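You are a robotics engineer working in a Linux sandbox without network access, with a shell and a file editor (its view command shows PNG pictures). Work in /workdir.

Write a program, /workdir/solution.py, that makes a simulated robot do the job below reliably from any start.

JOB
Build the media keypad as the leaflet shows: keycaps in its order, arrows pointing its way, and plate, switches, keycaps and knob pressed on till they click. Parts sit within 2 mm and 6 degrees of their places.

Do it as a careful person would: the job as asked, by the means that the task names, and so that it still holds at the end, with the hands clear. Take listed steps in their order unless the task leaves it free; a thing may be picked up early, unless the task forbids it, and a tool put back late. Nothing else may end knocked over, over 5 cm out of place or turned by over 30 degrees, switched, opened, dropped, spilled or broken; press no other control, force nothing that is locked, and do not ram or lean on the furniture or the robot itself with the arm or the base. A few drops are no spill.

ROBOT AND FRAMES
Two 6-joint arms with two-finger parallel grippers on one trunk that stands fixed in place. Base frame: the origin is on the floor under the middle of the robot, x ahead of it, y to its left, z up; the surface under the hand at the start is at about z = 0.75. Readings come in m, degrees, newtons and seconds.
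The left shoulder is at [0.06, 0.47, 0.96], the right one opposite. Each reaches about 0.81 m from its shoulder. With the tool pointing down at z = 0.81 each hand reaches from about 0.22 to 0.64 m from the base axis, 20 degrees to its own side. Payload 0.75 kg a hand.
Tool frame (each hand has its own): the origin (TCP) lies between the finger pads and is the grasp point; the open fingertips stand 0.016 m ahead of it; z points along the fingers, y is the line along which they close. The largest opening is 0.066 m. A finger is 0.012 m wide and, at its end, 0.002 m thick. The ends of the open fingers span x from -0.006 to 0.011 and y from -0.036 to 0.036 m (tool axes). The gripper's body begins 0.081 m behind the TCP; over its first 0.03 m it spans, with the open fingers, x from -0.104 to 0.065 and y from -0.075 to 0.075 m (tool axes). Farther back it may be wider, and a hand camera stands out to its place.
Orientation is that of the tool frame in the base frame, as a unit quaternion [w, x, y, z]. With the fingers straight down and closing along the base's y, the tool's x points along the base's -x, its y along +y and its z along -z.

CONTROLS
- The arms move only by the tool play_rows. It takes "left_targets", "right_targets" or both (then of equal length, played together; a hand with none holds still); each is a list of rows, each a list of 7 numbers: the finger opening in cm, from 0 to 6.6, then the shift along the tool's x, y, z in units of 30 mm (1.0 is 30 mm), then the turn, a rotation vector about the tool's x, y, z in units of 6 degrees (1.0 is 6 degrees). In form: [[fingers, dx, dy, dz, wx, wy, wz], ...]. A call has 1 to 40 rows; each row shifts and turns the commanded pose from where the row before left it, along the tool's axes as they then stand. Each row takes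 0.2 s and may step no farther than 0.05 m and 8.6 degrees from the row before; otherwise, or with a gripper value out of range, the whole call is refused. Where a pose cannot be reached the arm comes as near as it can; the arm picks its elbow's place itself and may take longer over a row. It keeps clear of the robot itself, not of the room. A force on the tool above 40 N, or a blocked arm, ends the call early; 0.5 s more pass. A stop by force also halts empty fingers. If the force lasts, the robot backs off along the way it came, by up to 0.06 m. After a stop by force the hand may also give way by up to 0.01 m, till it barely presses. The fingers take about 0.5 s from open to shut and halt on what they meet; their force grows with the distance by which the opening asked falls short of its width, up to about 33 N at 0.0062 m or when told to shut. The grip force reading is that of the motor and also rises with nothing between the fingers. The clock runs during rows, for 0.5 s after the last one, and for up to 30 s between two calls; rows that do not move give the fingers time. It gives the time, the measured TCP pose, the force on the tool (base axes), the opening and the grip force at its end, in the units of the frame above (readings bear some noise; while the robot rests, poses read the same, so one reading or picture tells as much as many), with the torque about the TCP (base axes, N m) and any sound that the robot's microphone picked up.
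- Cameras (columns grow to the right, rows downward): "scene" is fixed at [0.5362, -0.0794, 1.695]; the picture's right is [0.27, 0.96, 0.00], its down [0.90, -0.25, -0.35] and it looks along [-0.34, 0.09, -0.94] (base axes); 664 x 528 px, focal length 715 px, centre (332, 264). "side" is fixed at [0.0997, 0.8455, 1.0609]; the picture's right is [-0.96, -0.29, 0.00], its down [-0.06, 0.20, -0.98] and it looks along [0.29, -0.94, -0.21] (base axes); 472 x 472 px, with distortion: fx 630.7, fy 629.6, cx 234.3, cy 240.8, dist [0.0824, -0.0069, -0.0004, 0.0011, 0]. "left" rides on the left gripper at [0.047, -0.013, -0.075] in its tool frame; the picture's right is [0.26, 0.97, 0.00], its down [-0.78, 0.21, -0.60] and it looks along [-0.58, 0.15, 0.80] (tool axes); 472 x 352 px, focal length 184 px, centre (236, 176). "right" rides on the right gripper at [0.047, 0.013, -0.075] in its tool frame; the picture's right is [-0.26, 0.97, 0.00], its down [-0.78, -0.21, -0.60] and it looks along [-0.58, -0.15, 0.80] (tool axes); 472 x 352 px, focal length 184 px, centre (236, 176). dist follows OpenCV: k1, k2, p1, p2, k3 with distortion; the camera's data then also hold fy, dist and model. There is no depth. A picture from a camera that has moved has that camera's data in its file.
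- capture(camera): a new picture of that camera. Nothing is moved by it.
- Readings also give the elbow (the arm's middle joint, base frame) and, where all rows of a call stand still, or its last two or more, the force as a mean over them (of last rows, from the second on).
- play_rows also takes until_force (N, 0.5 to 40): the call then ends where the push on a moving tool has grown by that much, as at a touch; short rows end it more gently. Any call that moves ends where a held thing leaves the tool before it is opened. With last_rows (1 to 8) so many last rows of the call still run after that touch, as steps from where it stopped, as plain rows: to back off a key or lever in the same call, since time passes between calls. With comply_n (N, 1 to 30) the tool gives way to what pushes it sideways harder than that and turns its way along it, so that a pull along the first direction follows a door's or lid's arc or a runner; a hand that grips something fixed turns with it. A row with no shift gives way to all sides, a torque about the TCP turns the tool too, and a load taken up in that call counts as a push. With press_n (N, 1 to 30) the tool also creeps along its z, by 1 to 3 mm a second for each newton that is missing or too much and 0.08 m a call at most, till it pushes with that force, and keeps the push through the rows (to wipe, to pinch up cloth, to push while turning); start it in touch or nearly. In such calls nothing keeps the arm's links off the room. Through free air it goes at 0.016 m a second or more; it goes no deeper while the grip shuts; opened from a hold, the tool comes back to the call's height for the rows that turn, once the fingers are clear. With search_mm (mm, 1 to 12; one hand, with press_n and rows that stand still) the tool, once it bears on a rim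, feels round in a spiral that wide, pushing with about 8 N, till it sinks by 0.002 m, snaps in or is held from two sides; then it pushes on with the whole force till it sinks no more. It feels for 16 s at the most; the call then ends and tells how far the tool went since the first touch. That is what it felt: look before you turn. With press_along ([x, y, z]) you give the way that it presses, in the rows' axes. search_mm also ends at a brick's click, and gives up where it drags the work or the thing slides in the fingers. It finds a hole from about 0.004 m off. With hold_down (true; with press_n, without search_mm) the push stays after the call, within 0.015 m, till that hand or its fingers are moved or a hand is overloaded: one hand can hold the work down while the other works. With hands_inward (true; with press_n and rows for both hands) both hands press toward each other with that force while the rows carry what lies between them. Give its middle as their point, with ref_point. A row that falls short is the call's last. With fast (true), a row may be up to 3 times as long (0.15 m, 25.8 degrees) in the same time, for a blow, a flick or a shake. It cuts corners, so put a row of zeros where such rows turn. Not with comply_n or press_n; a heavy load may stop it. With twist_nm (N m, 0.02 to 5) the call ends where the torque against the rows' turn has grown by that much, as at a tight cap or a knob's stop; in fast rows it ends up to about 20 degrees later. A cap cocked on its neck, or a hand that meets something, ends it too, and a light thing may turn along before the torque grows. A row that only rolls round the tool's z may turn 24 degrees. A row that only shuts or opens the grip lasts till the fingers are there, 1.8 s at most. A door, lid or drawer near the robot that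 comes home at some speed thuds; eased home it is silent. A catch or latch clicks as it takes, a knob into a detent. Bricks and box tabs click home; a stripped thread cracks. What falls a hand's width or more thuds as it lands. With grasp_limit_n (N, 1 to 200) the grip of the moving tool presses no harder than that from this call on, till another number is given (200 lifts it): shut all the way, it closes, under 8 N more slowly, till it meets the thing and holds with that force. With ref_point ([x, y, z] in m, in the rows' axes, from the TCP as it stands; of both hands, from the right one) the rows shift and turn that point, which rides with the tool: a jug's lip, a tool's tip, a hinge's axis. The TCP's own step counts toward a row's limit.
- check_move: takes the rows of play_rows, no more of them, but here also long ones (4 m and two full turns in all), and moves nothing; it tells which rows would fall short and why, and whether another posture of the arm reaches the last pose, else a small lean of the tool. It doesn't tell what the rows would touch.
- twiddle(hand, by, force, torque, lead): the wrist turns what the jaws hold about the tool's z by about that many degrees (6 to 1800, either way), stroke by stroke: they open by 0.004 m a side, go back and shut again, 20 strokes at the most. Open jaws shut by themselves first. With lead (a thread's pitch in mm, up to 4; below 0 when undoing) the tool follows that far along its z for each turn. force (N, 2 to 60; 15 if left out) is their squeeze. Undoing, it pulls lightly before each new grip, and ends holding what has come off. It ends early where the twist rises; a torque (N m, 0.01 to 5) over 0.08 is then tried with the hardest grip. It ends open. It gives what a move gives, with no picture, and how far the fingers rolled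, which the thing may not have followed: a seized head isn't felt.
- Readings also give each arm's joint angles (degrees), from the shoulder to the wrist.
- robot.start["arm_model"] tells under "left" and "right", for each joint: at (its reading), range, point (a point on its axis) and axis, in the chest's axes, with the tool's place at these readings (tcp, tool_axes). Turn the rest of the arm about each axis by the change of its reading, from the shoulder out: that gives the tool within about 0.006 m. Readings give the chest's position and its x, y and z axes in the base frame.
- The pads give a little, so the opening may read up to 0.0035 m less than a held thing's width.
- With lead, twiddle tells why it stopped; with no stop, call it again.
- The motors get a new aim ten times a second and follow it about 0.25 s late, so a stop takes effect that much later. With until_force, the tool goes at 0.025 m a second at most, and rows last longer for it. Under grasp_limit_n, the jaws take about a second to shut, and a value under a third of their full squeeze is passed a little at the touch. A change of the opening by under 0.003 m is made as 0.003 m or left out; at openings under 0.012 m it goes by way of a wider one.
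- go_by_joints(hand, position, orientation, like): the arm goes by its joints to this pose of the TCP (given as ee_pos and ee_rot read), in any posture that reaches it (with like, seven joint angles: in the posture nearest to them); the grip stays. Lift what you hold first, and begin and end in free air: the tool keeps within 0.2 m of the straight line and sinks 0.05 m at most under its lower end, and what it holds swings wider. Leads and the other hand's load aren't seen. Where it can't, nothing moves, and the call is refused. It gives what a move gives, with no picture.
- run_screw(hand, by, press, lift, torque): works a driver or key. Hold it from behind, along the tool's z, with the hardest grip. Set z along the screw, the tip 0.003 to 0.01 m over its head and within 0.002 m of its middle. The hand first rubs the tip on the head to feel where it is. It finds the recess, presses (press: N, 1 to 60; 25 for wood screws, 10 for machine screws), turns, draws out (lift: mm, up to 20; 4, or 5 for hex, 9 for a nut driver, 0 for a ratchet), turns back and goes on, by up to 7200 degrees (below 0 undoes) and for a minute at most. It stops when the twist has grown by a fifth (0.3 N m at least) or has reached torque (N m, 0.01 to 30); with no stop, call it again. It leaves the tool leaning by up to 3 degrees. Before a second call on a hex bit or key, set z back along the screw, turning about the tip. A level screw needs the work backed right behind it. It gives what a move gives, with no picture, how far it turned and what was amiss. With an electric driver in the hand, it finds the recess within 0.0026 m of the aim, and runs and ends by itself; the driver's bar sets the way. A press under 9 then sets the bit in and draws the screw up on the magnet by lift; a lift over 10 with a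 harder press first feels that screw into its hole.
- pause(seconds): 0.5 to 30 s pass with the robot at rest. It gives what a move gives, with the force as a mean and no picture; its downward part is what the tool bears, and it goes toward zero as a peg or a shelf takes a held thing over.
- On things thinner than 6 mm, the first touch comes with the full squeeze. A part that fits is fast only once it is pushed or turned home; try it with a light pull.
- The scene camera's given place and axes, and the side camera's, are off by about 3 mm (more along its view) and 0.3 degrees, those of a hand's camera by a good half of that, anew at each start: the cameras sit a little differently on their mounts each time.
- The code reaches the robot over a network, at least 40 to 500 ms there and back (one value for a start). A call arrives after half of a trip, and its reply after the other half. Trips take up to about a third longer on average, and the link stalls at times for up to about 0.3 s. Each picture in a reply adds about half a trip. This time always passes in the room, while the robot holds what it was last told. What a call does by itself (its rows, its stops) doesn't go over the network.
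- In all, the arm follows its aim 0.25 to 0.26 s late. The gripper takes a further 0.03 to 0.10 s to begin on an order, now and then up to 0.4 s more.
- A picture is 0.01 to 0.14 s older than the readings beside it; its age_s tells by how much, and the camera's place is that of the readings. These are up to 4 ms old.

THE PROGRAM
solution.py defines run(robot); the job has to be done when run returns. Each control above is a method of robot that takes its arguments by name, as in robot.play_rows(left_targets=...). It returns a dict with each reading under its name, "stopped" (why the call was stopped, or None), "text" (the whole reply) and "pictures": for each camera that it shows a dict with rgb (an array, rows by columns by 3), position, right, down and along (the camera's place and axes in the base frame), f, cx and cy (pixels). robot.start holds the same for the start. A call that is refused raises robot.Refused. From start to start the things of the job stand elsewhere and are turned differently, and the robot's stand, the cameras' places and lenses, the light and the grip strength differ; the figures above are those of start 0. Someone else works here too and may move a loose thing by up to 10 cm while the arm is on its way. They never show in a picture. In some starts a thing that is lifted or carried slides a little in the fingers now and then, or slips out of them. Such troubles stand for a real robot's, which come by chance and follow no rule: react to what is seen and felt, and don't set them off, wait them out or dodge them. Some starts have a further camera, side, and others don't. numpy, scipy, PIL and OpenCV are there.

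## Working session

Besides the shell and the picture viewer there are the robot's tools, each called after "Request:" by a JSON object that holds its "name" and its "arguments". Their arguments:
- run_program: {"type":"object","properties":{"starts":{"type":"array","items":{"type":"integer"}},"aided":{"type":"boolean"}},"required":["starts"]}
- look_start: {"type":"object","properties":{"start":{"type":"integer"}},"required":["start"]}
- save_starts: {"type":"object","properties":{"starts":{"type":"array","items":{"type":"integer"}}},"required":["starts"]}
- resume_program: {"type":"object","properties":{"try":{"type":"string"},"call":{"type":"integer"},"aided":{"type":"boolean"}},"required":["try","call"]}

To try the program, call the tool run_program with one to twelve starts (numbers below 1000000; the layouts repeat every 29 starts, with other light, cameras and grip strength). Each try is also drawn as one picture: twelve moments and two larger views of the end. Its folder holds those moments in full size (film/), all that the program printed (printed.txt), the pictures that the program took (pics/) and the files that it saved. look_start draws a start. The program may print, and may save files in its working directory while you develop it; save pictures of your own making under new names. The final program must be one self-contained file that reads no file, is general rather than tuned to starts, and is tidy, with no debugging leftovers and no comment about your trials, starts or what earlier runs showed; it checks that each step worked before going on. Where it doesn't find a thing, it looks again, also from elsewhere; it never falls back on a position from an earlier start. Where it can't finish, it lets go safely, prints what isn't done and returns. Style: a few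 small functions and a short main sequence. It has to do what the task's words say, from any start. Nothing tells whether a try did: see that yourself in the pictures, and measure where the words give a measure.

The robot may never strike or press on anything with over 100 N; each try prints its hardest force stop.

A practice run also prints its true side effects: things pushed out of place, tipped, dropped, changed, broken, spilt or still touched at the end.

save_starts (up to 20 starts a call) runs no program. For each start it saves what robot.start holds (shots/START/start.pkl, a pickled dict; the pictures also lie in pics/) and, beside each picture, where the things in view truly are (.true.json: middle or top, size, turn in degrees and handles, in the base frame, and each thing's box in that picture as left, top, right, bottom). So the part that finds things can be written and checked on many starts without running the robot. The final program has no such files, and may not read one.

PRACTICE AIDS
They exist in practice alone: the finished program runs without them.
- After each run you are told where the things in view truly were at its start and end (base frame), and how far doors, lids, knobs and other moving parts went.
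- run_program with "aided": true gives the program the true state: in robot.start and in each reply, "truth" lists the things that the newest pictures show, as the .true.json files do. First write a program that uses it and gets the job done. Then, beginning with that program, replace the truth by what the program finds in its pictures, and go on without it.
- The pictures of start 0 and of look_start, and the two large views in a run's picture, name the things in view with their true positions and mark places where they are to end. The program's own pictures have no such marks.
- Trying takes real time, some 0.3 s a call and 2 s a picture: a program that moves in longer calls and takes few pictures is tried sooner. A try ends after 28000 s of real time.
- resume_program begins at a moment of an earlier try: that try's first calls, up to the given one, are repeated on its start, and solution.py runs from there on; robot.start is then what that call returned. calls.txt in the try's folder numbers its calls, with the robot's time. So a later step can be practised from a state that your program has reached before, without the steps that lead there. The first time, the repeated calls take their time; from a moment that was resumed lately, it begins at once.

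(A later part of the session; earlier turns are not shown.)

```bash
cd /workdir && cat src/h_parts.py src/i_bench.py
```

```text
# ---------------------------------------------------------------- recognising small parts

def to_segment(points, a, b):
    """The squared distance from the segment between a and b."""
    x, y, (dx, dy) = points[..., 0] - a[0], points[..., 1] - a[1], b - a
    share = np.clip((x * dx + y * dy) / (dx * dx + dy * dy + 1e-9), 0, 1)
    return (x - share * dx) ** 2 + (y - share * dy) ** 2


def find_paints(view, board):
    """Notes for each pixel how likely it shows each of PAINTS, and any thing at all. The mat sets the white balance."""
    level = np.log(view.image + 5)
    hue = level[..., ::2] - level[..., 1:2]
    spots = view.project(carry(board, at_height(np.mgrid[-285:286:5, -95:96:5].reshape(2, -1).T, 0)))
    on_mat = sample(hue, spots)[(sample(view.open, spots) > 0.99) & (sample(view.image, spots).max(1) < 245)]
    mat = MINT
    for spread in (0.15, 0.08, 0.04):
        weights = np.exp(-((on_mat - mat) ** 2).sum(1) / spread ** 2 / 2)
        mat = (weights @ on_mat + 1e-3 * MINT) / (weights.sum() + 1e-3)
    hue -= (mat - MINT).astype(np.float32)
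    depth = np.linalg.norm(hue, axis=2)
    misfit = [to_segment(hue, 0.55 * np.float32(full), 4 * np.float32(full)) / (0.04 + 0.14 * depth) ** 2 for full in HUES.values()]
    misfit += [(depth / 0.065) ** 2, np.minimum(to_segment(hue, MINT, WOOD), to_segment(hue, WOOD, PLYWOOD)) / 0.05 ** 2]
    *hues, grey, ground = np.exp(-np.minimum(misfit, 50) / 2).astype(np.float32)
    light = level.mean(2)
    light -= cv2.blur(light * ground, (45, 45)) / (cv2.blur(ground, (45, 45)) + 1e-9)
    pale, dark, lit = 1 / (1 + np.exp([-5 * (light + 0.8), 6 * (light + 0.5), -8 * (light + 0.65)]))
    scale = view.open / (sum(hues) + grey + ground + 0.03)
    view.shares = np.dstack([*hues, grey * pale, grey * dark + ground * (1 - lit), ground * lit]) * scale[..., None]
    view.cover = (sum(hues) + grey) * scale


def likeness(view, skin, poses):
    """For each pose, the area (mm²) on which the picture shows the part's paints rather than the ground."""
    placed = (inv(view.pose) @ poses).astype(np.float32)
    facing = np.maximum(-np.einsum("ni,nij->nj", unit(placed[:, :3, 3]), placed[:, :3, :3]) @ skin[:, 3:6].T, 0)
    rows, columns, count = view.shares.shape
    column, row = np.moveaxis(view.pixels(carry(placed, skin[:, :3])).astype(np.int32), -1, 0)
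    cell = (row.clip(0, rows - 1) * columns + column.clip(0, columns - 1)) * count
    return (facing * (view.shares.take(cell + skin[:, 6].astype(int)) - view.shares.take(cell + count - 1))).sum(1)


def off_board(board, points):
    """How far (mm) the points lie outside the board's outline."""
    return (abs(carry(inv(board), points)[..., :2]) / MM - [295, 105]).max(-1)


def floor_under(board, points):
    return board[2, 3] - (off_board(board, points) > 2) * (MAT_Z - TABLE_Z)


def grounded(kind, poses, floor):
    """These poses, raised or lowered till the part stands on the floor."""
    return shift(np.multiply.outer(floor - carry(poses, kind.corners)[..., 2].min(-1), Z)) @ poses


def lying(kind, board, rest, guesses):
    """Poses of a part that rests at this tilt, for rows of x, y, yaw and lean about x and y."""
    points = guesses[:, :3] * [1, 1, 0]
    poses = turn(guesses[:, [3, 4, 2]] * [1, 1, 0]) @ about(Z, guesses[:, 2]) @ about(Y, rest * DEG)
    poses[:, :3, 3] = points - poses[:, :3, 2] * kind.middle * MM
    return grounded(kind, poses, floor_under(board, points))


def search(views, board, point, kind, rest, leaning, random):
    """The likeliest pose near the point for a part that lies at this tilt, or leans from there."""
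    skin = kind.skin[::4] * [1, 1, 1, 4, 4, 4, 1]
    spread = np.array([5 * MM, 5 * MM, 2, 0.45 * leaning, 0.45 * leaning])
    best = np.array([[*point[:2], 0, 0, 0]])
    for count, keep in ((600, 24), (300, 12), (200, 8), (150, 5), (100, 1)):
        guesses = np.vstack([best, np.resize(best, (count, 5)) + random.normal(size=(count, 5)) * spread])
        poses = lying(kind, board, rest, guesses)
        in_edge = abs(off_board(board, centre(kind, poses)) - 4) < 2 - leaning
        scores = np.mean([likeness(view, skin, poses) for view in views], 0) - 0.5 * (gap(guesses, point) / MM) ** 2
        scores -= 999 * (in_edge | (np.hypot(*guesses[:, 3:].T) > 55 * DEG))
        best = guesses[np.argsort(-scores)[:keep]]
        spread = np.minimum(spread * 0.55, [2 * MM, 2 * MM, 0.3, 0.2, 0.2])
    return lying(kind, board, rest, best)[0]


def centre(kind, pose):
    return carry(pose, kind.middle * MM * Z)


def mark_contrast(views, kind, poses):
    """How clearly (-1 to 1) the pictures show the part's mark, for each alias of its pose in them."""
    points, normal, paints = kind.marked[:, :3], unit(kind.marked[0, 3:6]), kind.marked[:, 6]
    mark = paints != paints[0]
    total, weight = 0, 0.5
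    for view, pose in zip(views, poses):
        pixels = view.project(carry(pose @ kind.aliases, points))
        light = np.log(sample(view.image, pixels) + 5).mean(2)
        step = (light[:, mark].mean(1) - light[:, ~mark].mean(1)) * (1 if paints[mark][0] == PAINTS.index("white") else -1)
        facing = rotate(pose @ kind.aliases, normal) @ unit(view.pose[:3, 3] - centre(kind, pose))
        facing = np.clip(facing - 0.3, 0, 1) * sample(view.open, pixels).mean(1) ** 4
        total, weight = total + facing * np.tanh(2.5 * (step - 0.22)), weight + facing
    return total / weight


def fit_part(views, kind, guess, leaning):
    """Refines the pose by the part's edges, with each view a little off; gives how well it explains them, and the pose."""
    middle = shift(centre(kind, guess))
    spread = np.r_[np.array([6, 6, 6] if leaning else [1, 1, 6]) * DEG, np.tile([1.8, 1.8, 0.4], len(views)) * MM]
    poses = lambda x: shift(x[3:].reshape(-1, 3)) @ middle @ turn(x[:3]) @ inv(middle) @ guess
    place = lambda x: inv([view.pose for view in views]) @ poses(x)
    sights = [(view, kind.edges) for view in views]
    x, _ = align(sights, place, spread, (4, 3, 2))
    guess = guess @ kind.aliases[np.argmax(mark_contrast(views, kind, poses(x)))]
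    x, quality = align(sights, place, spread, (2, 1.5), x)
    paints = np.mean([likeness(view, kind.skin, pose[None]) for view, pose in zip(views, poses(x))])
    pose = moved_to(poses(x)[0], poses(x)[:, :3, 3].mean(0))
    looks = paints / 700 + 0.2 * mark_contrast(views, kind, poses(x))[0]
    return quality + looks - 0.17 * leaning + 0.05 * upright(pose) - 0.07 * (kind is SWITCH), pose


def upright(pose):
    return tilt_of(pose) < 15 * DEG


def readings(views, board, point, kinds):
    """What may lie at the point: rows of score, kind and pose."""
    paints = np.mean([paints_at(view, point + np.mgrid[-8:9:2, -8:9:2, 0:1].reshape(3, -1).T * MM) for view in views], 0)
    found, random = [], np.random.default_rng(0)
    for kind in kinds:
        for rest, leaning in 2 * [(rest, False) for rest in kind.rests] + 3 * [(0, True), (0, True), (kind.rests[-1], True)] + [(kind.rests[1], True)]:
            if resemblance(kind, paints) > 0.3:
                score, pose = fit_part(views, kind, search(views, board, point, kind, rest, leaning, random), leaning)
                found.append((score, kind, grounded(kind, pose, floor_under(board, centre(kind, pose)))))
    return found


def paints_at(view, points):
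    column, row = view.project(points).astype(int).clip(0, np.array(view.open.shape[::-1]) - 1).T
    return view.shares[row, column].mean(0)


def resemblance(kind, paints):
    """How well (0 to 1) a mix of paints suits this kind of part."""
    own = np.bincount(kind.skin[:, 6].astype(int), minlength=len(PAINTS)) / len(kind.skin)
    return np.sqrt(own * paints / (paints[:-1].sum() + 1e-3)).sum()


# ---------------------------------------------------------------- what lies where

@dataclass(eq=False)
class Big:
    """One of the long parts. Its frame lies in the middle of its underside."""
    name: str
    edges: np.ndarray
    blocks: list            # outlines and their heights
    width: float
    hold: float             # the height of the fingertips on it
    height: float           # at which it lies over the mat at first
    pose: np.ndarray = None
    home: np.ndarray = None
    lost: bool = False

    @property
    def corners(self):
        return at_height(along_outline(oblong(160, self.width), 8), 0)


@dataclass(eq=False)
class Thing:
    """A loose small part; its kind and pose are known once it has been looked at closely."""
    point: np.ndarray
    paints: np.ndarray
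    kind: Kind = None
    pose: np.ndarray = None

    def block(self):
        if self.pose is None:
            return shift(self.point), disc(21), 9
        corners = carry(self.pose, self.kind.corners) / MM
        return np.eye(4), cv2.convexHull(corners[:, :2].astype(np.float32))[:, 0], corners[:, 2].max()


class Bench:
    """The robot's two arms, and what it knows of the things before it."""

    def __init__(self, robot):
        self.robot = robot
        self.arms = self.left, self.right = Arm(robot, "left"), Arm(robot, "right")
        self.plate = Big("plate", PLATE_EDGES, [(oblong(160, 46), 5)], 46, 0.3, 8)
        self.circuit = Big("circuit board", CIRCUIT_EDGES, [(oblong(154, 40), 1.6), (disc(16, KNOB_X), 20)], 40, -3.5, 8)
        self.keypad = Big("case", CASE_EDGES, [(oblong(160, 46), 14), (oblong(66, 34), 19), (oblong(150, 4), 25)], 46, 4, 0)
        self.big, self.loose = [self.plate, self.circuit, self.keypad], []

    def relief(self, without=None, fixed_only=False):
        blocks = [(self.board, oblong(590, 210), 0), (self.board, RACK, 6.2),
                  (np.eye(4), oblong(354, 2000), 850),                          # the robot's stand
                  (self.leaflet, oblong(1200, 300, 0, 178), 25),                # tools beside the leaflet
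                  (self.leaflet, oblong(300, 300, -470, -60), 40)]              # the dish
        blocks += [(self.board, stand, 8) for stand in STANDS]
        blocks += [(part.pose, *block) for part in self.big if part is not without for block in part.blocks]
        blocks += [thing.block() for thing in self.loose if thing is not without and not fixed_only]
        return Relief(self.board, self.leaflet, blocks)

    def sort_out(self, view):
        """Keeps those paints of the view that lie over the bare mat or table, and the bright ones over the dark rack."""
        pixels = np.stack(np.meshgrid(*[np.arange(size) + 0.5 for size in view.open.shape[::-1]]), -1)
        x, y, _ = np.moveaxis(carry(inv(self.leaflet), view.hits(pixels, TABLE_Z)) / MM, -1, 0)
        fixed, behind = self.relief(fixed_only=True), np.zeros(x.shape)
        for level in MAT_Z + np.array([2, 6, 12, 18, 24, 31, 38]) * MM:
            points = view.hits(pixels, level)
            top = fixed.tops(points, [2])[0]
            behind = np.maximum(behind, (top - MAT_Z) * (top > level) * (points[..., 0] > 0.185))
        low = (x > -295) & (x < 358) & (y > -265) & (y < np.where(abs(x) < 216, -1, 25)) & (behind < 7 * MM)
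        bare = low & (behind == 0)
        find_paints(view, self.board)
        view.shares[..., :-1] *= low[..., None]
        view.shares[~bare, -3:-1] = view.shares[~bare, -3:-1] ** 3 * [1, 0]
        view.cover = np.clip(2.5 * np.where(bare, view.cover, view.shares[..., :-1].sum(2)) - 1.25, 0, 1)
        return view

    def note_loose(self, view, near=None, steepest=42 * DEG):
        """Brings the list of loose parts up to date with this view. Around `near` it adds none that may be mere glare."""
        steep = lambda point: unit(view.pose[:3, 3] - point)[2] > np.cos(steepest)
        patch = np.mgrid[-4:5:2, -4:5:2, 0:1].reshape(3, -1).T * MM
        self.sort_out(view)
        self.loose = [thing for thing in self.loose
                      if not (steep(thing.point) and paints_at(view, thing.point + patch)[-1] > 0.9)]
        frame = self.board @ shift([20 * MM, 0, 5 * MM])
        cover, grid = top_view(view, view.cover, frame, (0.36, 0.17), 1.5 * MM)
        cover = cv2.GaussianBlur(cover, (0, 0), 3)
        cover -= np.maximum(*[cv2.morphologyEx(cover, cv2.MORPH_OPEN, np.ones(line)) for line in ((1, 41), (41, 1))])
        for peak in sorted(peaks(cover, 4, 0.23), key=lambda peak: -cover[peak]):
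            point = carry(frame, [*grid[peak], 0])
            paints = paints_at(view, point + patch)
            point = view.hits(view.project(point), floor_under(self.board, point) + 6 * MM)
            wanted = near is None or gap(point, near) < 50 * MM and paints[PAINTS.index("white")] < 0.8 * paints[:-1].sum()
            if wanted and steep(point) and all(gap(point, thing.point) > 13 * MM for thing in self.loose):
                self.loose.append(Thing(point, paints))
        return view

    def note_big(self, view, part):
        """Finds a long part in a picture of the scene camera."""
        find_paints(view, self.board)
        others = [other.pose for other in self.big if other not in (part, self.keypad) and other.pose is not None]
        inside = at_height(along_outline(oblong(150, 36), 5), np.median(part.edges[:, 2]) / MM)
        fits = [(quality + 0.3 * sample(view.cover, view.project(carry(pose, inside))).mean(), pose)
                for pose, quality in spot_long_part(view, self.board, part.edges, part.height)
                if all(gap(pose[:3, 3], other[:3, 3]) > 40 * MM for other in others)]
        if not fits:
            raise Trouble(f"the {part.name} is not to be seen")
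        _, part.pose = max(fits, key=lambda fit: fit[0])

    def scene(self):
        return View(self.robot.capture(camera="scene")["pictures"]["scene"])

    def park(self, *arms):
        for arm in arms:
            if gap(arm.pose[:3, 3], parking(arm)[:3, 3]) > 50 * MM:
                travel(arm, parking(arm), self.relief())

    def use(self, arm):
        """Takes the other arm out of this one's way."""
        self.park(self.left if arm is self.right else self.right)
        return arm

    def survey(self):
        self.park(*self.arms)
        self.loose = []
        self.note_loose(self.scene(), steepest=70 * DEG)

    def get_ready(self):
        """Finds the board and the things on it, and calibrates both arms against them."""
        for arm in self.arms:
            arm.swing(arm.joints_for(parking(arm)))
        view = self.scene()
        self.board, quality = find_board(view)
        if quality < 0.25:
            raise Trouble("the project board is not to be seen")
        self.leaflet = find_leaflet(view, self.board)
        for part in self.big:
            self.note_big(view, part)
            part.home = part.pose
        self.note_loose(view, steepest=70 * DEG)
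        for arm in (self.right, self.left):
            calibrate(self.use(arm), self.board, [(part.edges, part.pose) for part in self.big])
```

```bash
cd /workdir && cat src/j_plan.py src/k_handle.py
```

```text
# ---------------------------------------------------------------- choosing grasps

APPROACH = 30               # mm along the fingers
REGRASP = 10                # the cost of setting a part down and taking it anew
YAWS, LEANS, SLANTS = np.arange(0, 360, 30), np.arange(-50, 51, 5), np.arange(0, 360, 5)


def gripping(height, slant=0.0, depth=0.0, x=0.0):
    """The tool's pose in a part's frame, its tips `depth` past the point at this height."""
    return pointing_down(np.array([x, 0, height]) * MM, 0, slant) @ shift(depth * MM * Z - FINGERTIP)


def opening(kind):
    return (kind.width + 8) * MM


def strain(arm, poses):
    """How awkward these poses are for the arm; infinite where it cannot come and go."""
    q = np.array([arm.joints_for(each) for each in (poses, backed(poses, APPROACH), raised(poses, 25))])
    slack = np.minimum(q - LOWEST, HIGHEST - q).min(0) / DEG
    cost = np.exp(-slack.clip(0) / [2, 2, 11, 10, 5, 4]) @ [4, 4, 16, 4, 4, 4] + 8 * (1 + poses[..., 2, 2])
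    return np.where((slack > 0).all(-1) & (poses[..., 2, 2] < -0.5), cost, np.inf)


def effort(arm, poses, relief, width):
    """The strain of these poses, plus a cost for how near the hand comes to other things."""
    cost = strain(arm, poses)
    room = relief.room(carry(poses[cost < np.inf], hand_points(width)))
    cost[cost < np.inf] += np.where(room < -2, np.inf, 16 * np.exp(-room / 2))
    return cost


def free_spots(bench, relief):
    """Clear places on the mat, spread out from where both hands reach."""
    points = carry(bench.board, at_height(np.mgrid[-270:271:6, -78:79:6].reshape(2, -1).T, 0))
    room = relief.room(points[:, None] + at_height(np.vstack([disc(26, corners=16), disc(12, corners=6)]), 1))
    order = np.argsort(abs(points[:, 1]) + abs(points[:, 0] - 0.33) / 2 - room * 0.01)
    spots = []
    for point in points[order][room[order] >= 5]:
        if all(gap(point, spot) > 25 * MM for spot in spots):
            spots.append(point)
    return shift(spots[:30])


def wall_spots(bench, relief):
    """Clear places for a keycap on its side beside the rack and the stands, with x toward the wall."""
    spots = []
    for outline in [RACK] + STANDS:
        for a, b in zip(outline, np.roll(outline, -1, 0)):
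            count, inward = int(np.linalg.norm(b - a) / 26), np.arctan2(*(b - a)[::-1]) + np.pi / 2
            spots += [flat(*(a + (b - a) * (i + 0.5) / count) * MM, 8.5 * MM, inward) for i in range(count)]
    spots = bench.board @ np.array(spots) @ shift(-4.5 * MM * X)
    return spots[relief.room(carry(spots, at_height(np.mgrid[-16:1:4, -12:13:4].reshape(2, -1).T, -7))) >= 2]


class Regrasps:
    """The cheapest ways of getting a held part upright into the left hand by setting it down and taking it anew.

    A grasp's slant is the angle between the fingers and the part's own down, about the line along which they close.
    """

    def __init__(self, bench, kind, relief):
        free = free_spots(bench, relief)
        self.spots = np.concatenate([free, wall_spots(bench, relief)]) if PROPPED in kind.rests else free
        poses = self.spots[:, None, None] @ about(Z, YAWS * DEG)[:, None] @ gripping(4.5, LEANS * DEG)
        self.efforts = np.array([effort(arm, poses, relief, opening(kind)) for arm in bench.arms])     # arm, spot, yaw, lean
        straight = np.max([np.roll(self.efforts[0, :, :, len(LEANS) // 2], 3 * i, 1) for i in range(4)], 0)
        at_wall = (np.arange(len(self.spots)) >= len(free))[:, None]
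        self.holding = np.full((2, len(SLANTS)), np.inf)                                              # arm, slant
        for _ in range(5):
            self.letting_go = np.full((len(SLANTS), *straight.shape), np.inf)                          # tilt, spot, yaw
            for rest in kind.rests:
                taking = [(self.efforts + self.holding[:, None, None, np.round((LEANS - tilt) / 5).astype(int) % 72]).min((0, 3))
                          for tilt in (rest, -rest)]
                lying_so = np.minimum(taking[0], np.roll(taking[1], 6, 1))
                if rest in (0, 180):
                    lying_so = np.minimum(lying_so, np.roll(lying_so, 3, 1))
                if rest == 0:
                    lying_so = np.minimum(lying_so, straight)
                lying_so = np.where(at_wall & (YAWS == 0) if rest == PROPPED else ~at_wall, lying_so, np.inf)
                for tilt, cost in ((rest, lying_so), (-rest, np.roll(lying_so, 6, 1))):
                    topple = (wrap(SLANTS - tilt, 360) / (8 if rest else 17)) ** 4
                    self.letting_go = np.minimum(self.letting_go, REGRASP + cost + topple[:, None, None])
            self.holding = np.array([[self.placings(hand, slant).min() for slant in SLANTS] for hand in (0, 1)])

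    def placings(self, hand, slant):
        """The whole cost by spot, yaw and lean at which this hand may set the part down."""
        return self.efforts[hand] + np.moveaxis(self.letting_go[np.round((LEANS - slant) / 5).astype(int) % 72], 0, -1)

    def best_placing(self, hand, slant):
        costs = self.placings(hand, slant)
        spot, yaw, lean = np.unravel_index(np.argmin(costs), costs.shape)
        return self.spots[spot] @ pointing_down(0 * Z, YAWS[yaw] * DEG, LEANS[lean] * DEG)


def choose_grasp(bench, thing, seat, reluctance):
    """The arm and grasp with which best to take the part, and that grasp's effort; `reluctance` weighs against regrasps."""
    kind, relief = thing.kind, bench.relief(without=thing)
    turns = about(Z, np.linspace(0, 2 * np.pi, max(4, kind.turns), endpoint=False))
    fitting = strain(bench.left, seat @ HALF_TURNS @ gripping(kind.hold)).clip(0, 999)
    grasps = turns @ gripping(kind.hold)
    costs = effort(bench.left, thing.pose @ grasps, relief, opening(kind))
    costs += [fitting[0], np.inf, fitting[1], np.inf] if kind.turns == 1 else fitting.min()
    options = [(costs - fitting.min(), bench.left, grasps)]
    if options[0][0].min() > REGRASP + reluctance:
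        for arm, onward in zip(bench.arms, Regrasps(bench, kind, relief).holding):
            for x in (0,) if kind is KNOB else (0, -4, 4):
                grasps = turns[:, None] @ gripping(kind.middle, SLANTS * DEG, kind.middle - 4.5, x)
                costs = effort(arm, thing.pose @ grasps, relief, opening(kind)) + onward + abs(x) + reluctance
                options.append((costs.ravel(), arm, grasps.reshape(-1, 4, 4)))
    costs, arm, grasps = min(options, key=lambda option: option[0].min())
    grasp = grasps[np.argmin(costs)]
    return arm, grasp, effort(arm, thing.pose @ grasp[None], relief, opening(kind))[0] if costs.min() < np.inf else np.inf


def choose_any_grasp(bench, thing):
    """Like `choose_grasp`, for a hemmed-in part that may be taken by any two sides or corners; also gives the opening."""
    relief, corners, options = bench.relief(without=thing), carry(thing.pose, thing.kind.corners), []
    low = corners[:, 2].min()
    for spin in about(Z, np.arange(0, 360, 10) * DEG):
        tools = shift([*thing.point[:2], low]) @ spin @ gripping(max(4.5, (thing.point[2] - low) / MM - 2), LEANS * DEG)
        width = 2 * abs((corners - thing.point) @ spin[:3, 1]).max() + 6 * MM
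        for arm in bench.arms:
            costs = effort(arm, tools, relief, width) + (width - opening(thing.kind)) / (2 * MM)
            options.append((arm, inv(thing.pose) @ tools[np.argmin(costs)], costs.min(), width))
    return min(options, key=lambda option: option[2])


def suiting_seat(bench, seat):
    """The seat, turned so that the part in the left hand goes in as it is held; None if it has to be taken anew."""
    arm, kind = bench.left, bench.left.part
    seats = seat @ about(Z, np.arange(kind.turns) * 2 * np.pi / kind.turns)
    tools = seats @ inv(arm.held)
    cost = strain(arm, bench.keypad.pose @ tools) + 50 * abs(tools[:, 0, 1])
    cost[(abs(tools[:, 1, 1]) < 0.95) | (tools[:, 2, 2] > -0.95)] = np.inf
    high_enough = carry(inv(arm.held), FINGERTIP)[2] / MM > kind.hold - 2.5
    return seats[np.argmin(cost)] if high_enough and cost.min() < np.inf else None


# ---------------------------------------------------------------- looking at small parts and moving them

def look_closely(bench, arm, point, earlier):
    """A close view of the point, from another side than the earlier views."""
    relief = bench.relief()
    yaw, lean = np.mgrid[0:360:15, -40:41:20].reshape(2, -1) * DEG
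    poses = np.concatenate([pointing_down(point, yaw, lean) @ shift(np.array([x, 0, -50]) * MM) for x in (-8, -45)])
    sights = unit((poses @ arm.true_mount())[:, :3, 3] - point)
    cost = abs(arm.joints_for(poses) - arm.joints).max(1) + 100 * ~arm.reaches(poses) + np.repeat([0, 4], len(yaw))
    cost -= relief.room(carry(raised(poses, -10), hand_points(45 * MM)))
    cost += 8 * np.maximum(0, np.arccos(sights[:, 2]) - (45 if earlier else 25) * DEG)
    for view in earlier:
        cost += 8 * np.maximum(0, 35 * DEG - np.arccos(np.clip(sights @ unit(view.pose[:3, 3] - point), -1, 1)))
    arm.grip = 45 * MM
    travel(arm, poses[np.argmin(cost)], relief)
    return bench.note_loose(arm.look(), point)


def inspect(bench, thing):
    """Finds out what the thing is and how it lies, or strikes it from the list."""
    left, right = [gap(thing.point, arm.shoulder) for arm in bench.arms]
    arm = bench.use(bench.left if left < max(0.58, right) else bench.right)
    by_rack = within(RACK + 3 * np.sign(RACK - RACK.mean(0)), carry(inv(bench.board), [thing.point]) / MM)[0]
    floors = [bench.board] + [raised(bench.board, 6.2)] * int(by_rack)
    views = [look_closely(bench, arm, thing.point, [])]
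    while thing in bench.loose and len(views) < 4:
        views.append(look_closely(bench, arm, thing.point, views))
        found = [reading for floor in floors for reading in readings(views, floor, thing.point, [thing.kind] if thing.kind else KINDS)]
        score, kind, pose = max(found, key=lambda reading: reading[0], default=(0, None, None))
        if score < 0.3:
            break
        rivals = [rival for rival, other, lie in found
                  if other is not kind or lie[:3, 2] @ pose[:3, 2] < 0.95 or abs(lie[2, 3] - pose[2, 3]) > 4 * MM]
        if len(views) == 4 or score > max(rivals, default=0) + 0.1:
            thing.kind, thing.pose, thing.point = kind, pose, centre(kind, pose)
            return
    bench.loose = [other for other in bench.loose if other is not thing]


def look_over_table(bench, arm):
    """Searches this arm's part of the table with its hand camera."""
    for x, y in itertools.product((-250, -120, 10, 140) if arm is bench.left else (310, 180), (-100, 90)):
        point = carry(bench.board, np.array([x, y, 0]) * MM)
        out = (point - arm.shoulder) * [1, 1, 0]
        goal = pointing_down(point, np.arctan2(out[1], out[0]) + np.pi * (y < 0), 0) @ shift(-0.1 * Z)
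        if arm.reaches(goal):
            travel(bench.use(arm), goal, bench.relief())
            bench.note_loose(arm.look())


def find(bench, kind):
    """A loose part of this kind whose pose is known."""
    for search_again in (bench.survey, lambda: look_over_table(bench, bench.left), lambda: look_over_table(bench, bench.right), None):
        for _ in range(10):
            likely = [thing for thing in bench.loose if thing.kind is kind or not thing.kind and resemblance(kind, thing.paints) > 0.3]
            if not likely:
                break
            thing = max(likely, key=lambda thing: 2 if thing.kind else resemblance(kind, thing.paints))
            if thing.pose is None:
                inspect(bench, thing)
            if thing in bench.loose and thing.kind is kind:
                return thing
        if search_again:
            search_again()
    raise Trouble(f"no {kind.name} is to be seen")


def measure_held(arm, view):
    """Brings the pose of the held small part up to date from this picture."""
    arm.check_hold()
    kind, guess = arm.part, arm.pose @ arm.held
    frame = moved_to(arm.pose, centre(kind, guess))
    pose, quality = locate(view, kind.edges, guess, (1.5, 0.7, 1, 2, 4, 2), frame)
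    if quality < 0.3:
        fits = [locate(view, kind.edges, frame @ about(Y, angle * DEG) @ inv(frame) @ guess, (3, 1, 2, 3, 6, 3), frame) for angle in (-20, 0, 20)]
        pose, _ = max(fits + [(pose, quality + 0.05)], key=lambda fit: fit[1])
    contrast = mark_contrast([view], kind, [pose])
    contrast[0] += 0.25
    arm.held = inv(arm.pose) @ pose @ kind.aliases[np.argmax(contrast)]


def reach_for(bench, arm, thing, grasp, width):
    """Puts the open fingers around the part; gives the part's pose as it was seen last."""
    arm.grip = width + 10 * MM
    travel(bench.use(arm), backed(thing.pose @ grasp, APPROACH), bench.relief())
    view = bench.note_loose(arm.look(), thing.point)
    pose, quality = locate(view, thing.kind.edges, thing.pose, (2.5, 2.5, 0.2, 1, 1, 3), shift(thing.point))
    if quality < 0.15 or thing not in bench.loose:
        raise Trouble(f"the {thing.kind.name} is no longer where it was")
    arm.grip, goal = width, pose @ grasp
    arm.slide(backed(goal, 15), 5 * MM)
    arm.settle(backed(goal, 12), goal[:3, 2], MM)
    arm.slide(goal, 3 * MM)
    if np.linalg.norm((goal - arm.pose)[:3, 3]) > 1.2 * MM:
        arm.play([arm.aim + np.clip(arm.joints_for(goal) - arm.joints, -0.5 * DEG, 0.5 * DEG)])
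    bench.loose.remove(thing)
    return pose


def pick_up(bench, arm, thing, grasp):
    arm.take(thing.kind, reach_for(bench, arm, thing, grasp, opening(thing.kind)))
    arm.slide(raised(backed(arm.pose, 10), 20))
    measure_held(arm, arm.look())


def set_down(bench, arm):
    """Sets the held part down on a free spot, turned as far toward upright as the hand can; gives it as a loose thing."""
    kind, held, relief = arm.part, arm.held, bench.relief()
    slant = np.arctan2(held[0, 2], -held[2, 2]) / DEG
    tool = Regrasps(bench, kind, relief).best_placing(bench.arms.index(arm), slant)
    pose = grounded(kind, shift(tool[:3, 3] - centre(kind, tool @ held)) @ tool @ held, MAT_Z)
    goal = pose @ inv(held)
    travel(arm, raised(backed(goal, 12), 12), relief)
    arm.slide(backed(goal, 10))
    arm.settle(backed(goal, 6), goal[:3, 2], MM)
    arm.check_hold()
    arm.slide(backed(goal, -1), 2 * MM)
    arm.release()
    bench.loose.append(Thing(centre(kind, pose), None, kind))
    arm.slide(backed(goal, APPROACH))
    return bench.loose[-1]


def move_into_the_open(bench, thing, arm, grasp, width):
    """Carries a hemmed-in part to a free spot as it lies."""
    pose = reach_for(bench, arm, thing, grasp, width)
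    arm.set_grip(0)
    level = flat(*centre(thing.kind, pose), np.arctan2(-arm.pose[0, 1], arm.pose[1, 1]))
    arm.take(replace(thing.kind, width=max(arm.width / MM, 9), middle=0, rests=(0,),
                     corners=carry(inv(level) @ pose, thing.kind.corners)), level)
    arm.slide(raised(backed(arm.pose, 10), 20))
    set_down(bench, arm).kind = thing.kind


def make_room(bench, thing, worth):
    """Moves the part, or else a neighbour, into the open if that takes less effort than `worth`; tells whether it did."""
    near = sorted(bench.loose, key=lambda other: gap(other.point, thing.point))
    for other in [other for other in near if gap(other.point, thing.point) < 45 * MM]:
        if other.pose is None:
            inspect(bench, other)
        if other not in bench.loose:
            return True
        arm, grasp, cost, width = choose_any_grasp(bench, other)
        if cost < worth:
            move_into_the_open(bench, other, arm, grasp, width)
            return True
    return False


def fetch(bench, kind, seat):
    """Gets a part of this kind upright into the left hand; gives the seat, turned to suit the way it is held."""
    for moves in range(8):
        thing = find(bench, kind)
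        arm, grasp, cost = choose_grasp(bench, thing, bench.keypad.pose @ seat, 3 * moves)
        if cost > 18 + 3 * moves and make_room(bench, thing, cost - 6):
            continue
        if cost == np.inf:
            raise Trouble(f"no hand can get at the {kind.name}")
        pick_up(bench, arm, thing, grasp)
        turned = suiting_seat(bench, seat) if arm is bench.left else None
        if turned is not None:
            return turned
        set_down(bench, arm)
    raise Trouble(f"the {kind.name} would not come upright")
```

```bash
cd /workdir && cat src/l_build.py exp/trace.py tools/build.py exp/e19.py
```

```text
# ---------------------------------------------------------------- moving the long parts

CIRCUIT_SEAT, PLATE_SEAT, PLATE_REST, PIN_TOP = 19.2, 20.6, 21.5, 25
ASIDE = np.array([(0, 0), (0, 0), (0, 0), (1, 0), (-1, 0), (0, 1), (0, -1), (1.5, 1), (-1.5, -1), (1.5, -1), (-1.5, 1)]) * MM


def lower(arm, goal, entry):
    """Lowers the held part, which meets its counterpart `entry` mm above the goal; gives how far above it stays."""
    arm.settle(raised(goal, entry + 2.5), -Z)
    arm.slide(raised(goal, entry - 2), 1.5 * MM)
    arm.slide(raised(goal, -1), 1.5 * MM)
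    return (arm.pose[2, 3] - goal[2, 3]) / MM


def look_along(bench, part, tool, height):
    """A picture of the whole length of a long part, with the hand turned as `tool` is if that can be."""
    arm, level = bench.use(bench.left), np.median(part.edges[:, 2]) / MM
    poses = np.concatenate([part.pose @ HALF_TURNS @ gripping(level + height, x=x) for x in (-38, -18, 2)])
    arm.grip = 62 * MM
    travel(arm, poses[np.argmin(strain(arm, poses) - 20 * poses[:, :3, 0] @ tool[:3, 0] + [0, 0, 4, 4, 8, 8])], bench.relief())
    return arm.look()


def measure_big(bench, part, tool):
    view = look_along(bench, part, tool, 30)
    (pose, quality), (_, reversed_quality) = [locate(view, part.edges, guess, (3, 3, 1, 0.3, 0.6, 1)) for guess in part.pose @ HALF_TURNS]
    if quality < max(0.3, reversed_quality - 0.08):
        part.lost = True
        raise Trouble(f"the {part.name} is no longer where it was")
    part.pose = pose


def find_big(bench, part):
    """Finds a long part that fell or was moved: roughly from above, then with the hand camera at any height and tilt."""
    bench.park(*bench.arms)
    scene = bench.scene()
    bench.note_big(scene, part)
    ray = scene.pose[:3, 3] - part.pose[:3, 3]
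    height, roll, pitch = np.mgrid[0:31:5, -30:31:15, -12:13:4].reshape(3, -1)
    guesses = shift(np.outer(height - part.height, ray / ray[2] * MM)) @ part.pose @ turn(np.c_[roll, pitch, 0 * roll] * DEG)
    guesses = guesses[carry(guesses, part.corners)[..., 2].min(1) > TABLE_Z + 5 * MM]
    view = look_along(bench, part, np.eye(4), 50)
    fits = [refine([view], part.edges, guess @ half_turn, (2, 2, 2, 5, 2, 1.5)) for guess in guesses for half_turn in HALF_TURNS]
    part.pose, _ = max(fits, key=lambda fit: fit[1])
    part.lost = False


def lay_down(bench, part, place, entry):
    """Lays the held long part on the place, trying again a little aside where it catches."""
    arm = bench.left
    travel(arm, raised(place @ inv(arm.held), 25), bench.relief(without=part))
    for aside in ASIDE:
        arm.slide(raised(place @ inv(arm.held), entry + 7))
        arm.check_hold()
        pose, _ = locate(arm.look(), part.edges, arm.pose @ arm.held, (2.5, 1, 1.5, 1, 2, 1))
        arm.held = inv(arm.pose) @ pose
        goal = place @ shift([*aside, 0]) @ inv(arm.held)
        if lower(arm, goal, entry) < entry / 2 + 0.5:
            break
    arm.release()
    part.pose, part.lost = place, False
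    arm.slide(raised(goal, 35))


def move_big(bench, part, places, base=None, entry=6):
    """Carries a long part to the handiest of these places, which lie on the part `base` if one is given."""
    arm, frame = bench.left, lambda: base.pose if base else np.eye(4)
    grasps = np.concatenate([HALF_TURNS @ gripping(part.hold, x=x) for x in (0, -15, 15, -30, 30)])
    costs = effort(arm, raised(part.pose @ grasps, 5), bench.relief(without=part), 60 * MM).clip(0, 99) + abs(grasps[:, 0, 3]) / 0.01
    costs = costs + strain(arm, part.pose @ grasps) + strain(arm, frame() @ places[:, None] @ grasps)
    if costs.min() == np.inf:
        raise Trouble(f"the left hand cannot get at the {part.name}")
    place, grasp = np.unravel_index(np.argmin(costs), costs.shape)
    place, grasp = places[place], grasps[grasp]
    if base:
        measure_big(bench, base, base.pose @ place @ grasp)
    measure_big(bench, part, part.pose @ grasp)
    goal = part.pose @ grasp
    arm.slide(backed(goal, 16))
    arm.settle(backed(goal, 10), goal[:3, 2], MM)
    arm.slide(goal, 3 * MM)
    part.lost = True
    arm.take(part, part.pose)
    arm.slide(raised(arm.pose, 40))
    lay_down(bench, part, frame() @ place, entry)


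def draw_keypad_near(bench):
    """Moves the keypad if the left hand could not work well on all of it."""
    keypad, far = bench.keypad, lambda poses: gap(carry(poses, at_height(oblong(110, 1), 0)), bench.left.shoulder).max(-1)
    if far(keypad.pose) > 0.56:
        x, y, yaw = np.mgrid[-200:100:8, -70:71:8, 0:180:15].reshape(3, -1)
        places = bench.board @ shift(np.c_[x, y, 0 * x] * MM) @ about(Z, yaw * DEG)
        body = carry(places, at_height(np.vstack([along_outline(oblong(160, y), 8) for y in (1, 24, 46)]), 1))
        room = bench.relief(without=keypad).room(body) - 99 * (off_board(bench.board, body).max(1) > 0)
        cost = np.maximum(far(places) - 0.52, 0) / 0.005 + 16 * np.exp(-room / 3) + gap(places[:, :3, 3], keypad.pose[:3, 3]) / 0.05
        if room[np.argmin(cost)] >= 2:
            move_big(bench, keypad, places[np.argmin(cost)] @ HALF_TURNS)


def put_on_pins(bench, part, turns, height):
    """Takes the part from its stands, where it goes back first if it fell, and lays it over the case's pins."""
    if abs(carry(inv(part.home) @ part.pose, part.corners)[:, 2]).max() > 4 * MM or gap(part.pose[:3, 3], part.home[:3, 3]) > 20 * MM:
        move_big(bench, part, part.home @ HALF_TURNS)
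    draw_keypad_near(bench)
    move_big(bench, part, raised(turns, height), bench.keypad, PIN_TOP - height)
    place = part.pose
    measure_big(bench, part, bench.left.pose)
    ends = at_height(oblong(146, 1), 0)
    if np.linalg.norm((carry(part.pose, ends) - carry(place, ends)) * [1, 1, 0.9], axis=1).max() > 3.5 * MM:
        raise Trouble(f"the {part.name} does not lie on its pins")


# ---------------------------------------------------------------- building the keypad

def push_till_click(arm, most):
    """Pushes down harder and harder, with up to about `most` newtons; tells whether it clicked."""
    rest, clicks = arm.joints, arm.clicks
    with suppress(Stopped):
        for force in range(14, most + 1, 6):
            if arm.clicks == clicks:
                arm.push(rest, force, 3)
    arm.push(rest, 0)
    return arm.clicks > clicks


def press_on(arm, top, width):
    """Presses on this spot with the fingertips; tells whether it clicked."""
    poses = top @ HALF_TURNS @ gripping(0)
    goal, clicks = poses[np.argmin(abs(arm.joints_for(poses) - arm.joints).max(1))], arm.clicks
    arm.slide(raised(goal, 12))
    arm.set_grip(width * MM)
    arm.settle(raised(goal, 7), -Z)
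    arm.slide(goal, 2 * MM)
    clicked = arm.clicks > clicks or push_till_click(arm, 56)
    arm.slide(raised(goal, 20))
    return clicked


def lifted(edges, height, x=0):
    return edges + np.pad([x * MM, 0, height * MM], (0, 10))


def fit_circuit_board(bench):
    put_on_pins(bench, bench.circuit, HALF_TURNS, CIRCUIT_SEAT)
    keypad = bench.keypad
    keypad.name, keypad.pose = "keypad", raised(bench.circuit.pose, -CIRCUIT_SEAT)
    keypad.edges = np.vstack([lifted(CIRCUIT_EDGES, CIRCUIT_SEAT), CASE_RIM])
    keypad.blocks += [(outline, top + CIRCUIT_SEAT) for outline, top in bench.circuit.blocks]
    bench.big.remove(bench.circuit)


def fit_plate(bench):
    put_on_pins(bench, bench.plate, HALF_TURNS[:1], PLATE_REST)
    if not press_on(bench.left, raised(bench.plate.pose, 5), 28):
        raise Trouble("the plate did not click")
    keypad = bench.keypad
    keypad.pose, keypad.edges = raised(bench.plate.pose, -PLATE_REST), lifted(PLATE_EDGES, PLATE_SEAT)
    keypad.blocks.append((oblong(160, 46), PLATE_SEAT + 5))
    bench.big.remove(bench.plate)


def line_up(bench, seat):
    """Holds the part over its seat and looks at both; gives the tool's pose with the part seated."""
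    arm, keypad = bench.left, bench.keypad
    arm.slide(raised(keypad.pose @ seat @ inv(arm.held), arm.part.entry + 6))
    view = arm.look()
    measure_held(arm, view)
    view.hide(carry(inv(arm.true_mount()) @ arm.held, arm.part.corners))
    pose, quality = locate(view, keypad.edges, keypad.pose, (2, 2, 0.5, 0.4, 0.4, 1), keypad.pose @ shift(seat[:3, 3]))
    if quality < 0.25:
        keypad.lost = True
        raise Trouble("the keypad is no longer where it was")
    keypad.pose, seat = pose, suiting_seat(bench, seat)
    if seat is None:
        raise Trouble(f"the {arm.part.name} has turned in the fingers")
    return pose @ seat @ inv(arm.held)


def insert(bench, seat):
    """Pushes the held part into its seat till it clicks, trying again a little aside where it catches."""
    arm, keypad, kind, clicks = bench.left, bench.keypad, bench.left.part, bench.left.clicks
    travel(arm, raised(keypad.pose @ seat @ inv(arm.held), kind.entry + 20), bench.relief(without=keypad))
    for aside in ASIDE:
        goal = shift(rotate(keypad.pose, np.r_[aside, 0])) @ line_up(bench, seat)
        if lower(arm, goal, kind.entry) < 3 or arm.clicks > clicks:
            clicked = arm.clicks > clicks or push_till_click(arm, 32)
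            arm.release()
            arm.slide(raised(goal, 22))
            top = moved_to(keypad.pose, carry(keypad.pose @ seat, kind.top * MM * Z))
            if clicked or press_on(arm, top, kind.width - 10):
                return
            raise Trouble(f"the {kind.name} did not click")
    raise Trouble(f"the {kind.name} would not go in")


def fit_small(bench, kind, x):
    keypad = bench.keypad
    draw_keypad_near(bench)
    insert(bench, fetch(bench, kind, shift(np.array([x, 0, kind.seat]) * MM)))
    own = lifted(kind.edges, kind.seat, x)
    covered = (abs(keypad.edges[:, :2] / MM - [x, 0]) < kind.width / 2 + 0.5).all(1)
    keypad.edges = np.vstack([keypad.edges[~covered], own[own[:, 2] > (PLATE_SEAT + 5.1) * MM]])
    keypad.blocks.append((oblong(kind.width, x=x), kind.seat + kind.corners[:, 2].max() / MM))


# ---------------------------------------------------------------- the whole job

def free_hands(bench):
    """Lifts both hands clear and puts down what they hold."""
    for arm in bench.arms:
        if arm.part and not arm.holds():
            arm.release()
        arm.slide(raised(arm.pose, 30))
        if isinstance(arm.part, Big):
            lay_down(bench, arm.part, arm.part.pose, 6)
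        elif arm.part:
            set_down(bench, arm)


def recover(bench):
    free_hands(bench)
    for part in bench.big:
        if part.lost:
            find_big(bench, part)
    bench.survey()


def attempt(bench, step, arguments, tries=6):
    """Does the step; after any trouble it frees the hands, looks at everything anew and tries again."""
    for tried in range(1, tries + 1):
        try:
            if tried > 1 and step is not Bench.get_ready:
                recover(bench)
            return step(bench, *arguments)
        except Trouble:
            if tried == tries:
                raise


def run(robot):
    bench = Bench(robot)
    steps = [("finding the parts", Bench.get_ready), ("the circuit board", fit_circuit_board), ("the plate", fit_plate)]
    steps += [(f"switch {number}", fit_small, SWITCH, x) for number, x in enumerate(KEY_X, 1)]
    steps += [(f"the {kind.name}", fit_small, kind, x) for kind, x in zip(KEYCAPS + [KNOB], [*KEY_X, KNOB_X])]
    for done, (_, step, *arguments) in enumerate(steps):
        try:
            attempt(bench, step, arguments)
        except Trouble as trouble:
            print(f"Stopped, as {trouble}. Not done:", ", ".join(name for name, *_ in steps[done:]))
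            if not done:
                return
            with suppress(Trouble):
                free_hands(bench)
            break
    with suppress(Trouble):
        bench.park(*bench.arms)
import pickle, sys, time, traceback, functools
np.set_printoptions(precision=2, suppress=True, linewidth=200)
OUT = open('out.txt', 'w', buffering=1); DEPTH = [0]; PICS = []; MOVES = []; STATE = dict(troubles=0, cap=2600, most=9, tag='')
class Enough(Exception): pass
def say(*a): print(' ' * DEPTH[0], *a, file=OUT)
def fmt(T): return '[%s]' % ' '.join('%.1f' % v for v in np.r_[T[:3, 3] / MM, rotation_vector(T) / DEG])
def brief(v):
    if isinstance(v, (Kind, Big)): return v.name
    if isinstance(v, Arm): return v.side
    if isinstance(v, Thing): return 'Thing(%s %s%s)' % (v.kind and v.kind.name, (v.point / MM).round(), '' if v.pose is None else ' T%d' % (tilt_of(v.pose) / DEG))
    if isinstance(v, np.ndarray): return fmt(v) if v.shape == (4, 4) else str(v.shape)
    if isinstance(v, float): return '%.3f' % v
    if isinstance(v, tuple): return ' '.join(map(brief, v))
    return '' if isinstance(v, (Bench, View, Relief, list)) else str(v)
class Spy:
    def __init__(s, robot): s.r = robot; s.n = 0; s.t = 0; s.truth = None; s.start = robot.start; s.Refused = robot.Refused
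    def __getattr__(s, name):
        def call(**k):
            if s.n > STATE['cap'] or STATE['troubles'] > STATE['most']: raise Enough('enough')
            try: r = getattr(s.r, name)(**k)
            except s.Refused as e: s.n += 1; say('!! refused', name, str(e)[:150]); raise
            s.n += 1; s.t = r.get('time', s.t)
            if name == 'capture':
                s.truth = r.get('truth'); s.pic = r['pictures'][k['camera']]
                if k['camera'] == 'scene': PICS.append(('scene', s.pic, camera_pose(s.pic), None, None, s.truth, [], 'scene'))
            odd = [l for l in r['text'].split('\n') if 'heard' in l or 'short' in l]
            if odd or r.get('stopped'): say('!!', s.n, odd, r.get('stopped'), r.get('left_wrist_force'))
            return r
        return call
def traced(name, owner=None):
    f = getattr(owner, name) if owner else globals()[name]
    @functools.wraps(f)
    def g(*a, **k):
        say('>', name, '#%d t%.0f' % (SPY.n, SPY.t), brief(tuple(x for x in a if not isinstance(x, np.ndarray)))); DEPTH[0] += 1; STATE['tag'] = name
        if name in CHECKPOINTS: checkpoint(a[0])
        try: r = f(*a, **k)
        except Trouble as e:
            if not hasattr(e, 'said'): say('TROUBLE', e); print('#%d' % SPY.n, e); e.said = 1; STATE['troubles'] += 1
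            raise
        finally: DEPTH[0] -= 1
        if r is not None: say('<', name, brief(r))
        elif name == 'inspect': say('<', brief(a[1]), a[1] in a[0].loose)
        elif name == 'survey': say('<', ' '.join(str((t.point[:2] / MM).round()) + PAINTS[np.argmax(t.paints[:-1])][:3] for t in a[0].loose))
        return r
    setattr(owner, name, g) if owner else globals().__setitem__(name, g)
CHECKPOINTS = ('fit_small', 'fit_plate', 'fit_circuit_board')
def checkpoint(b):
    idx = lambda k: KINDS.index(k) if k else None
    pickle.dump(dict(arms=[{k: v for k, v in vars(a).items() if k not in ('robot', 'part')} for a in b.arms], board=b.board, leaflet=b.leaflet,
        parts=[vars(p) for p in (b.circuit, b.plate, b.keypad)], big=[p.name for p in b.big], loose=[(t.point, t.paints, idx(t.kind), t.pose) for t in b.loose]), open('ck%d.pkl' % SPY.n, 'wb'))
def restore(robot, name):
    S = pickle.load(open('/workdir/runs/' + name, 'rb')); b = Bench.__new__(Bench); b.robot = robot
    b.arms = b.left, b.right = Arm.__new__(Arm), Arm.__new__(Arm)
    for a, d in zip(b.arms, S['arms']): vars(a).update(d); a.robot = robot; a.part = None; a.read(robot.start)
    b.board, b.leaflet = S['board'], S['leaflet']; parts = b.circuit, b.plate, b.keypad = [Big(**d) for d in S['parts']]; b.big = [p for p in parts if p.name in S['big']]
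    b.loose = [Thing(p, q, None if k is None else KINDS[k], T) for p, q, k, T in S['loose']]
    return b
for n in '''inspect look_over_table pick_up set_down choose_grasp choose_any_grasp move_into_the_open make_room measure_big find_big lay_down move_big put_on_pins
 press_on lower fit_circuit_board fit_plate insert fit_small calibrate recover free_hands clear_keypad tip_off'''.split():
    if n in globals(): traced(n)
traced('survey', Bench); traced('get_ready', Bench)
locate_ = locate
def locate(view, edges, guess, spread, frame=None):
    pose, q = locate_(view, edges, guess, spread, frame); who = sys._getframe(1).f_code.co_name
    say(who, 'pic%d q%.2f' % (len(PICS) - 1, q), fmt(inv(guess) @ pose)); PICS[-1][6].append((edges, guess, pose))
    return pose, q
readings_ = readings
def readings(views, *a):
    r = readings_(views, *a); s = sorted(r, key=lambda x: -x[0]); say('pic%d' % (len(PICS) - 1), ' | '.join('%s %.2f T%d' % (k.name[:6], s, tilt_of(p) / DEG) for s, k, p in s[:5]))
    if r: PICS[-1][6].append((s[0][1].edges, s[0][2], s[0][2]))
    return r
look_ = Arm.look
def look(a):
    v = look_(a); PICS.append((STATE.get('tag'), SPY.pic, v.pose, a.pose, a.width, SPY.truth, [], a.side)); return v
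Arm.look = look
slide_ = Arm.slide
def slide(a, goal, step=15 * MM):
    slide_(a, goal, step)
    if step < 4 * MM: say('slide', fmt(inv(goal) @ a.pose), 'F', a.force)
Arm.slide = slide
settle_ = Arm.settle
def settle(a, goal, *r):
    n = SPY.n; settle_(a, goal, *r); say('settle', SPY.n - n, fmt(inv(goal) @ a.pose))
Arm.settle = settle
push_ = Arm.push
def push(a, rest, force, rows=4):
    push_(a, rest, force, rows); say('push', force, fmt(inv(a.true_pose(rest)) @ a.pose), 'F', a.force)
Arm.push = push
grip_ = Arm.set_grip
def set_grip(a, width, **k):
    grip_(a, width, **k)
    if width == 0: say('width', a.width)
Arm.set_grip = set_grip
main_ = run
def run(robot):
    global SPY
    SPY = Spy(robot)
    try: globals().get('main', main_)(SPY)
    except (Trouble, Enough) as e: print('GAVE UP', e)
    except Exception: say(traceback.format_exc()); print(traceback.format_exc().strip().split('\n')[-1])
    say('end #%d t%.0f cpu %.0f pics %d' % (SPY.n, SPY.t, time.process_time(), len(PICS))); print('end #%d' % SPY.n)
    pickle.dump(PICS, open('pics.pkl', 'wb'))
import sys,glob
src=''.join(open(f).read() for f in sorted(glob.glob('/workdir/src/*.py')))
open('/workdir/tools/lib.py','w').write(src)
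if len(sys.argv)>1 and sys.argv[1]!='-':
    src+='\n\n'+''.join(open(f).read()+'\n' for f in sys.argv[1:])
open('/workdir/solution.py','w').write(src)
import pickle
def senses(arm, goal, onward):
    q = arm.joints_for(goal); way = arm.joints_for(moved_to(goal, goal[:3, 3] + 4.5 * MM * onward)) - q
    return np.sign(way + np.array([1, 0, 0, 1, 0, 1]) * 0.1 * DEG)
def rel(arm, start, goal, n):
    q0, q1 = arm.joints_for(start), arm.joints_for(goal)
    arm.play(arm.aim + np.linspace(0 * q0, q1 - q0, n + 1)[1:])
def dither(arm, goal, within=0.7 * MM):
    q = arm.joints_for(goal)
    for gain in (0.9, 0.7, 0.7, 0.7, 0.7):
        amps = [2.0, -1.8, 1.6, -1.4, 1.25, -1.1, 0.95, -0.8, 0.65, -0.5, 0]
        arm.play([arm.aim_for(q) + a * FRICTION for a in amps for _ in range(2)])
        arm.lead += gain * np.clip(q - arm.joints, -DEG, DEG)
        if np.linalg.norm((goal - arm.pose)[:3, 3] * [1, 1, 0.6]) < within: break
def run(robot):
    log = []; calls = []
    class C:
        start = robot.start; Refused = robot.Refused
        def __getattr__(s, k): return getattr(robot, k)
    order_ = Arm.order
    def order(a, *x, **k): order_(a, *x, **k); calls.append((a.aim.copy(), a.joints.copy()))
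    Arm.order = order
    arm = Arm(C(), 'left'); arm.swing(arm.inverse(pointing_down([0.38, 0.15, 0.95], 0)))
    for mode in 'ABCD':
        rng = np.random.default_rng(1); arm.lead = np.array([SAG - FRICTION, SAG + FRICTION])
        for i in range(16):
            while True:
                r, a = rng.uniform(.33, .56), rng.uniform(-1.0, -.3)
                G = pointing_down([arm.shoulder[0] + r * np.cos(a), arm.shoulder[1] + r * np.sin(a), .86], a + rng.uniform(-2.5, 2.5), 0)
                if strain(arm, G) < 20 and G[0, 3] > .3: break
            arm.swing(arm.joints_for(raised(G, 25)))
            arm.slide(raised(G, 11)); n = len(calls); E = []
            err = lambda h: E.append(np.r_[(arm.pose - raised(G, h))[:3, 3] / MM, (arm.joints - arm.joints_for(raised(G, h))) / DEG])
            if mode == 'C': dither(arm, raised(G, 7))
            else: arm.settle(raised(G, 7), -Z)
            err(7); k = len(calls) - n
            if mode == 'A': arm.slide(raised(G, 2.5), 1.5 * MM); err(2.5); arm.slide(raised(G, -1), 1.5 * MM); err(-1)
            if mode == 'B': rel(arm, raised(G, 7), raised(G, 2.5), 3); err(2.5); rel(arm, raised(G, 2.5), raised(G, -1), 3); err(-1)
            if mode == 'D': rel(arm, raised(G, 7), raised(G, 2.5), 1); err(2.5); rel(arm, raised(G, 2.5), raised(G, -1), 1); err(-1)
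            if mode == 'C':
                for h0, h in ((7, 2.5), (2.5, -1)):
                    q0, q1 = arm.joints_for(raised(G, h0)), arm.joints_for(raised(G, h))
                    amps = np.array([1.5, -1.4, 1.25, -1.1, 0.95, -0.8, 0.65, -0.5, 0]).repeat(2)
                    arm.play([arm.aim_for(q0 + (q1 - q0) * min(1, j / 4)) + a * FRICTION for j, a in enumerate(amps)]); err(h)
            log.append((mode, k, np.array(E), calls[n - 1:], arm.joints_for(raised(G, 7))))
    pickle.dump(log, open('log.pkl', 'wb'))
```

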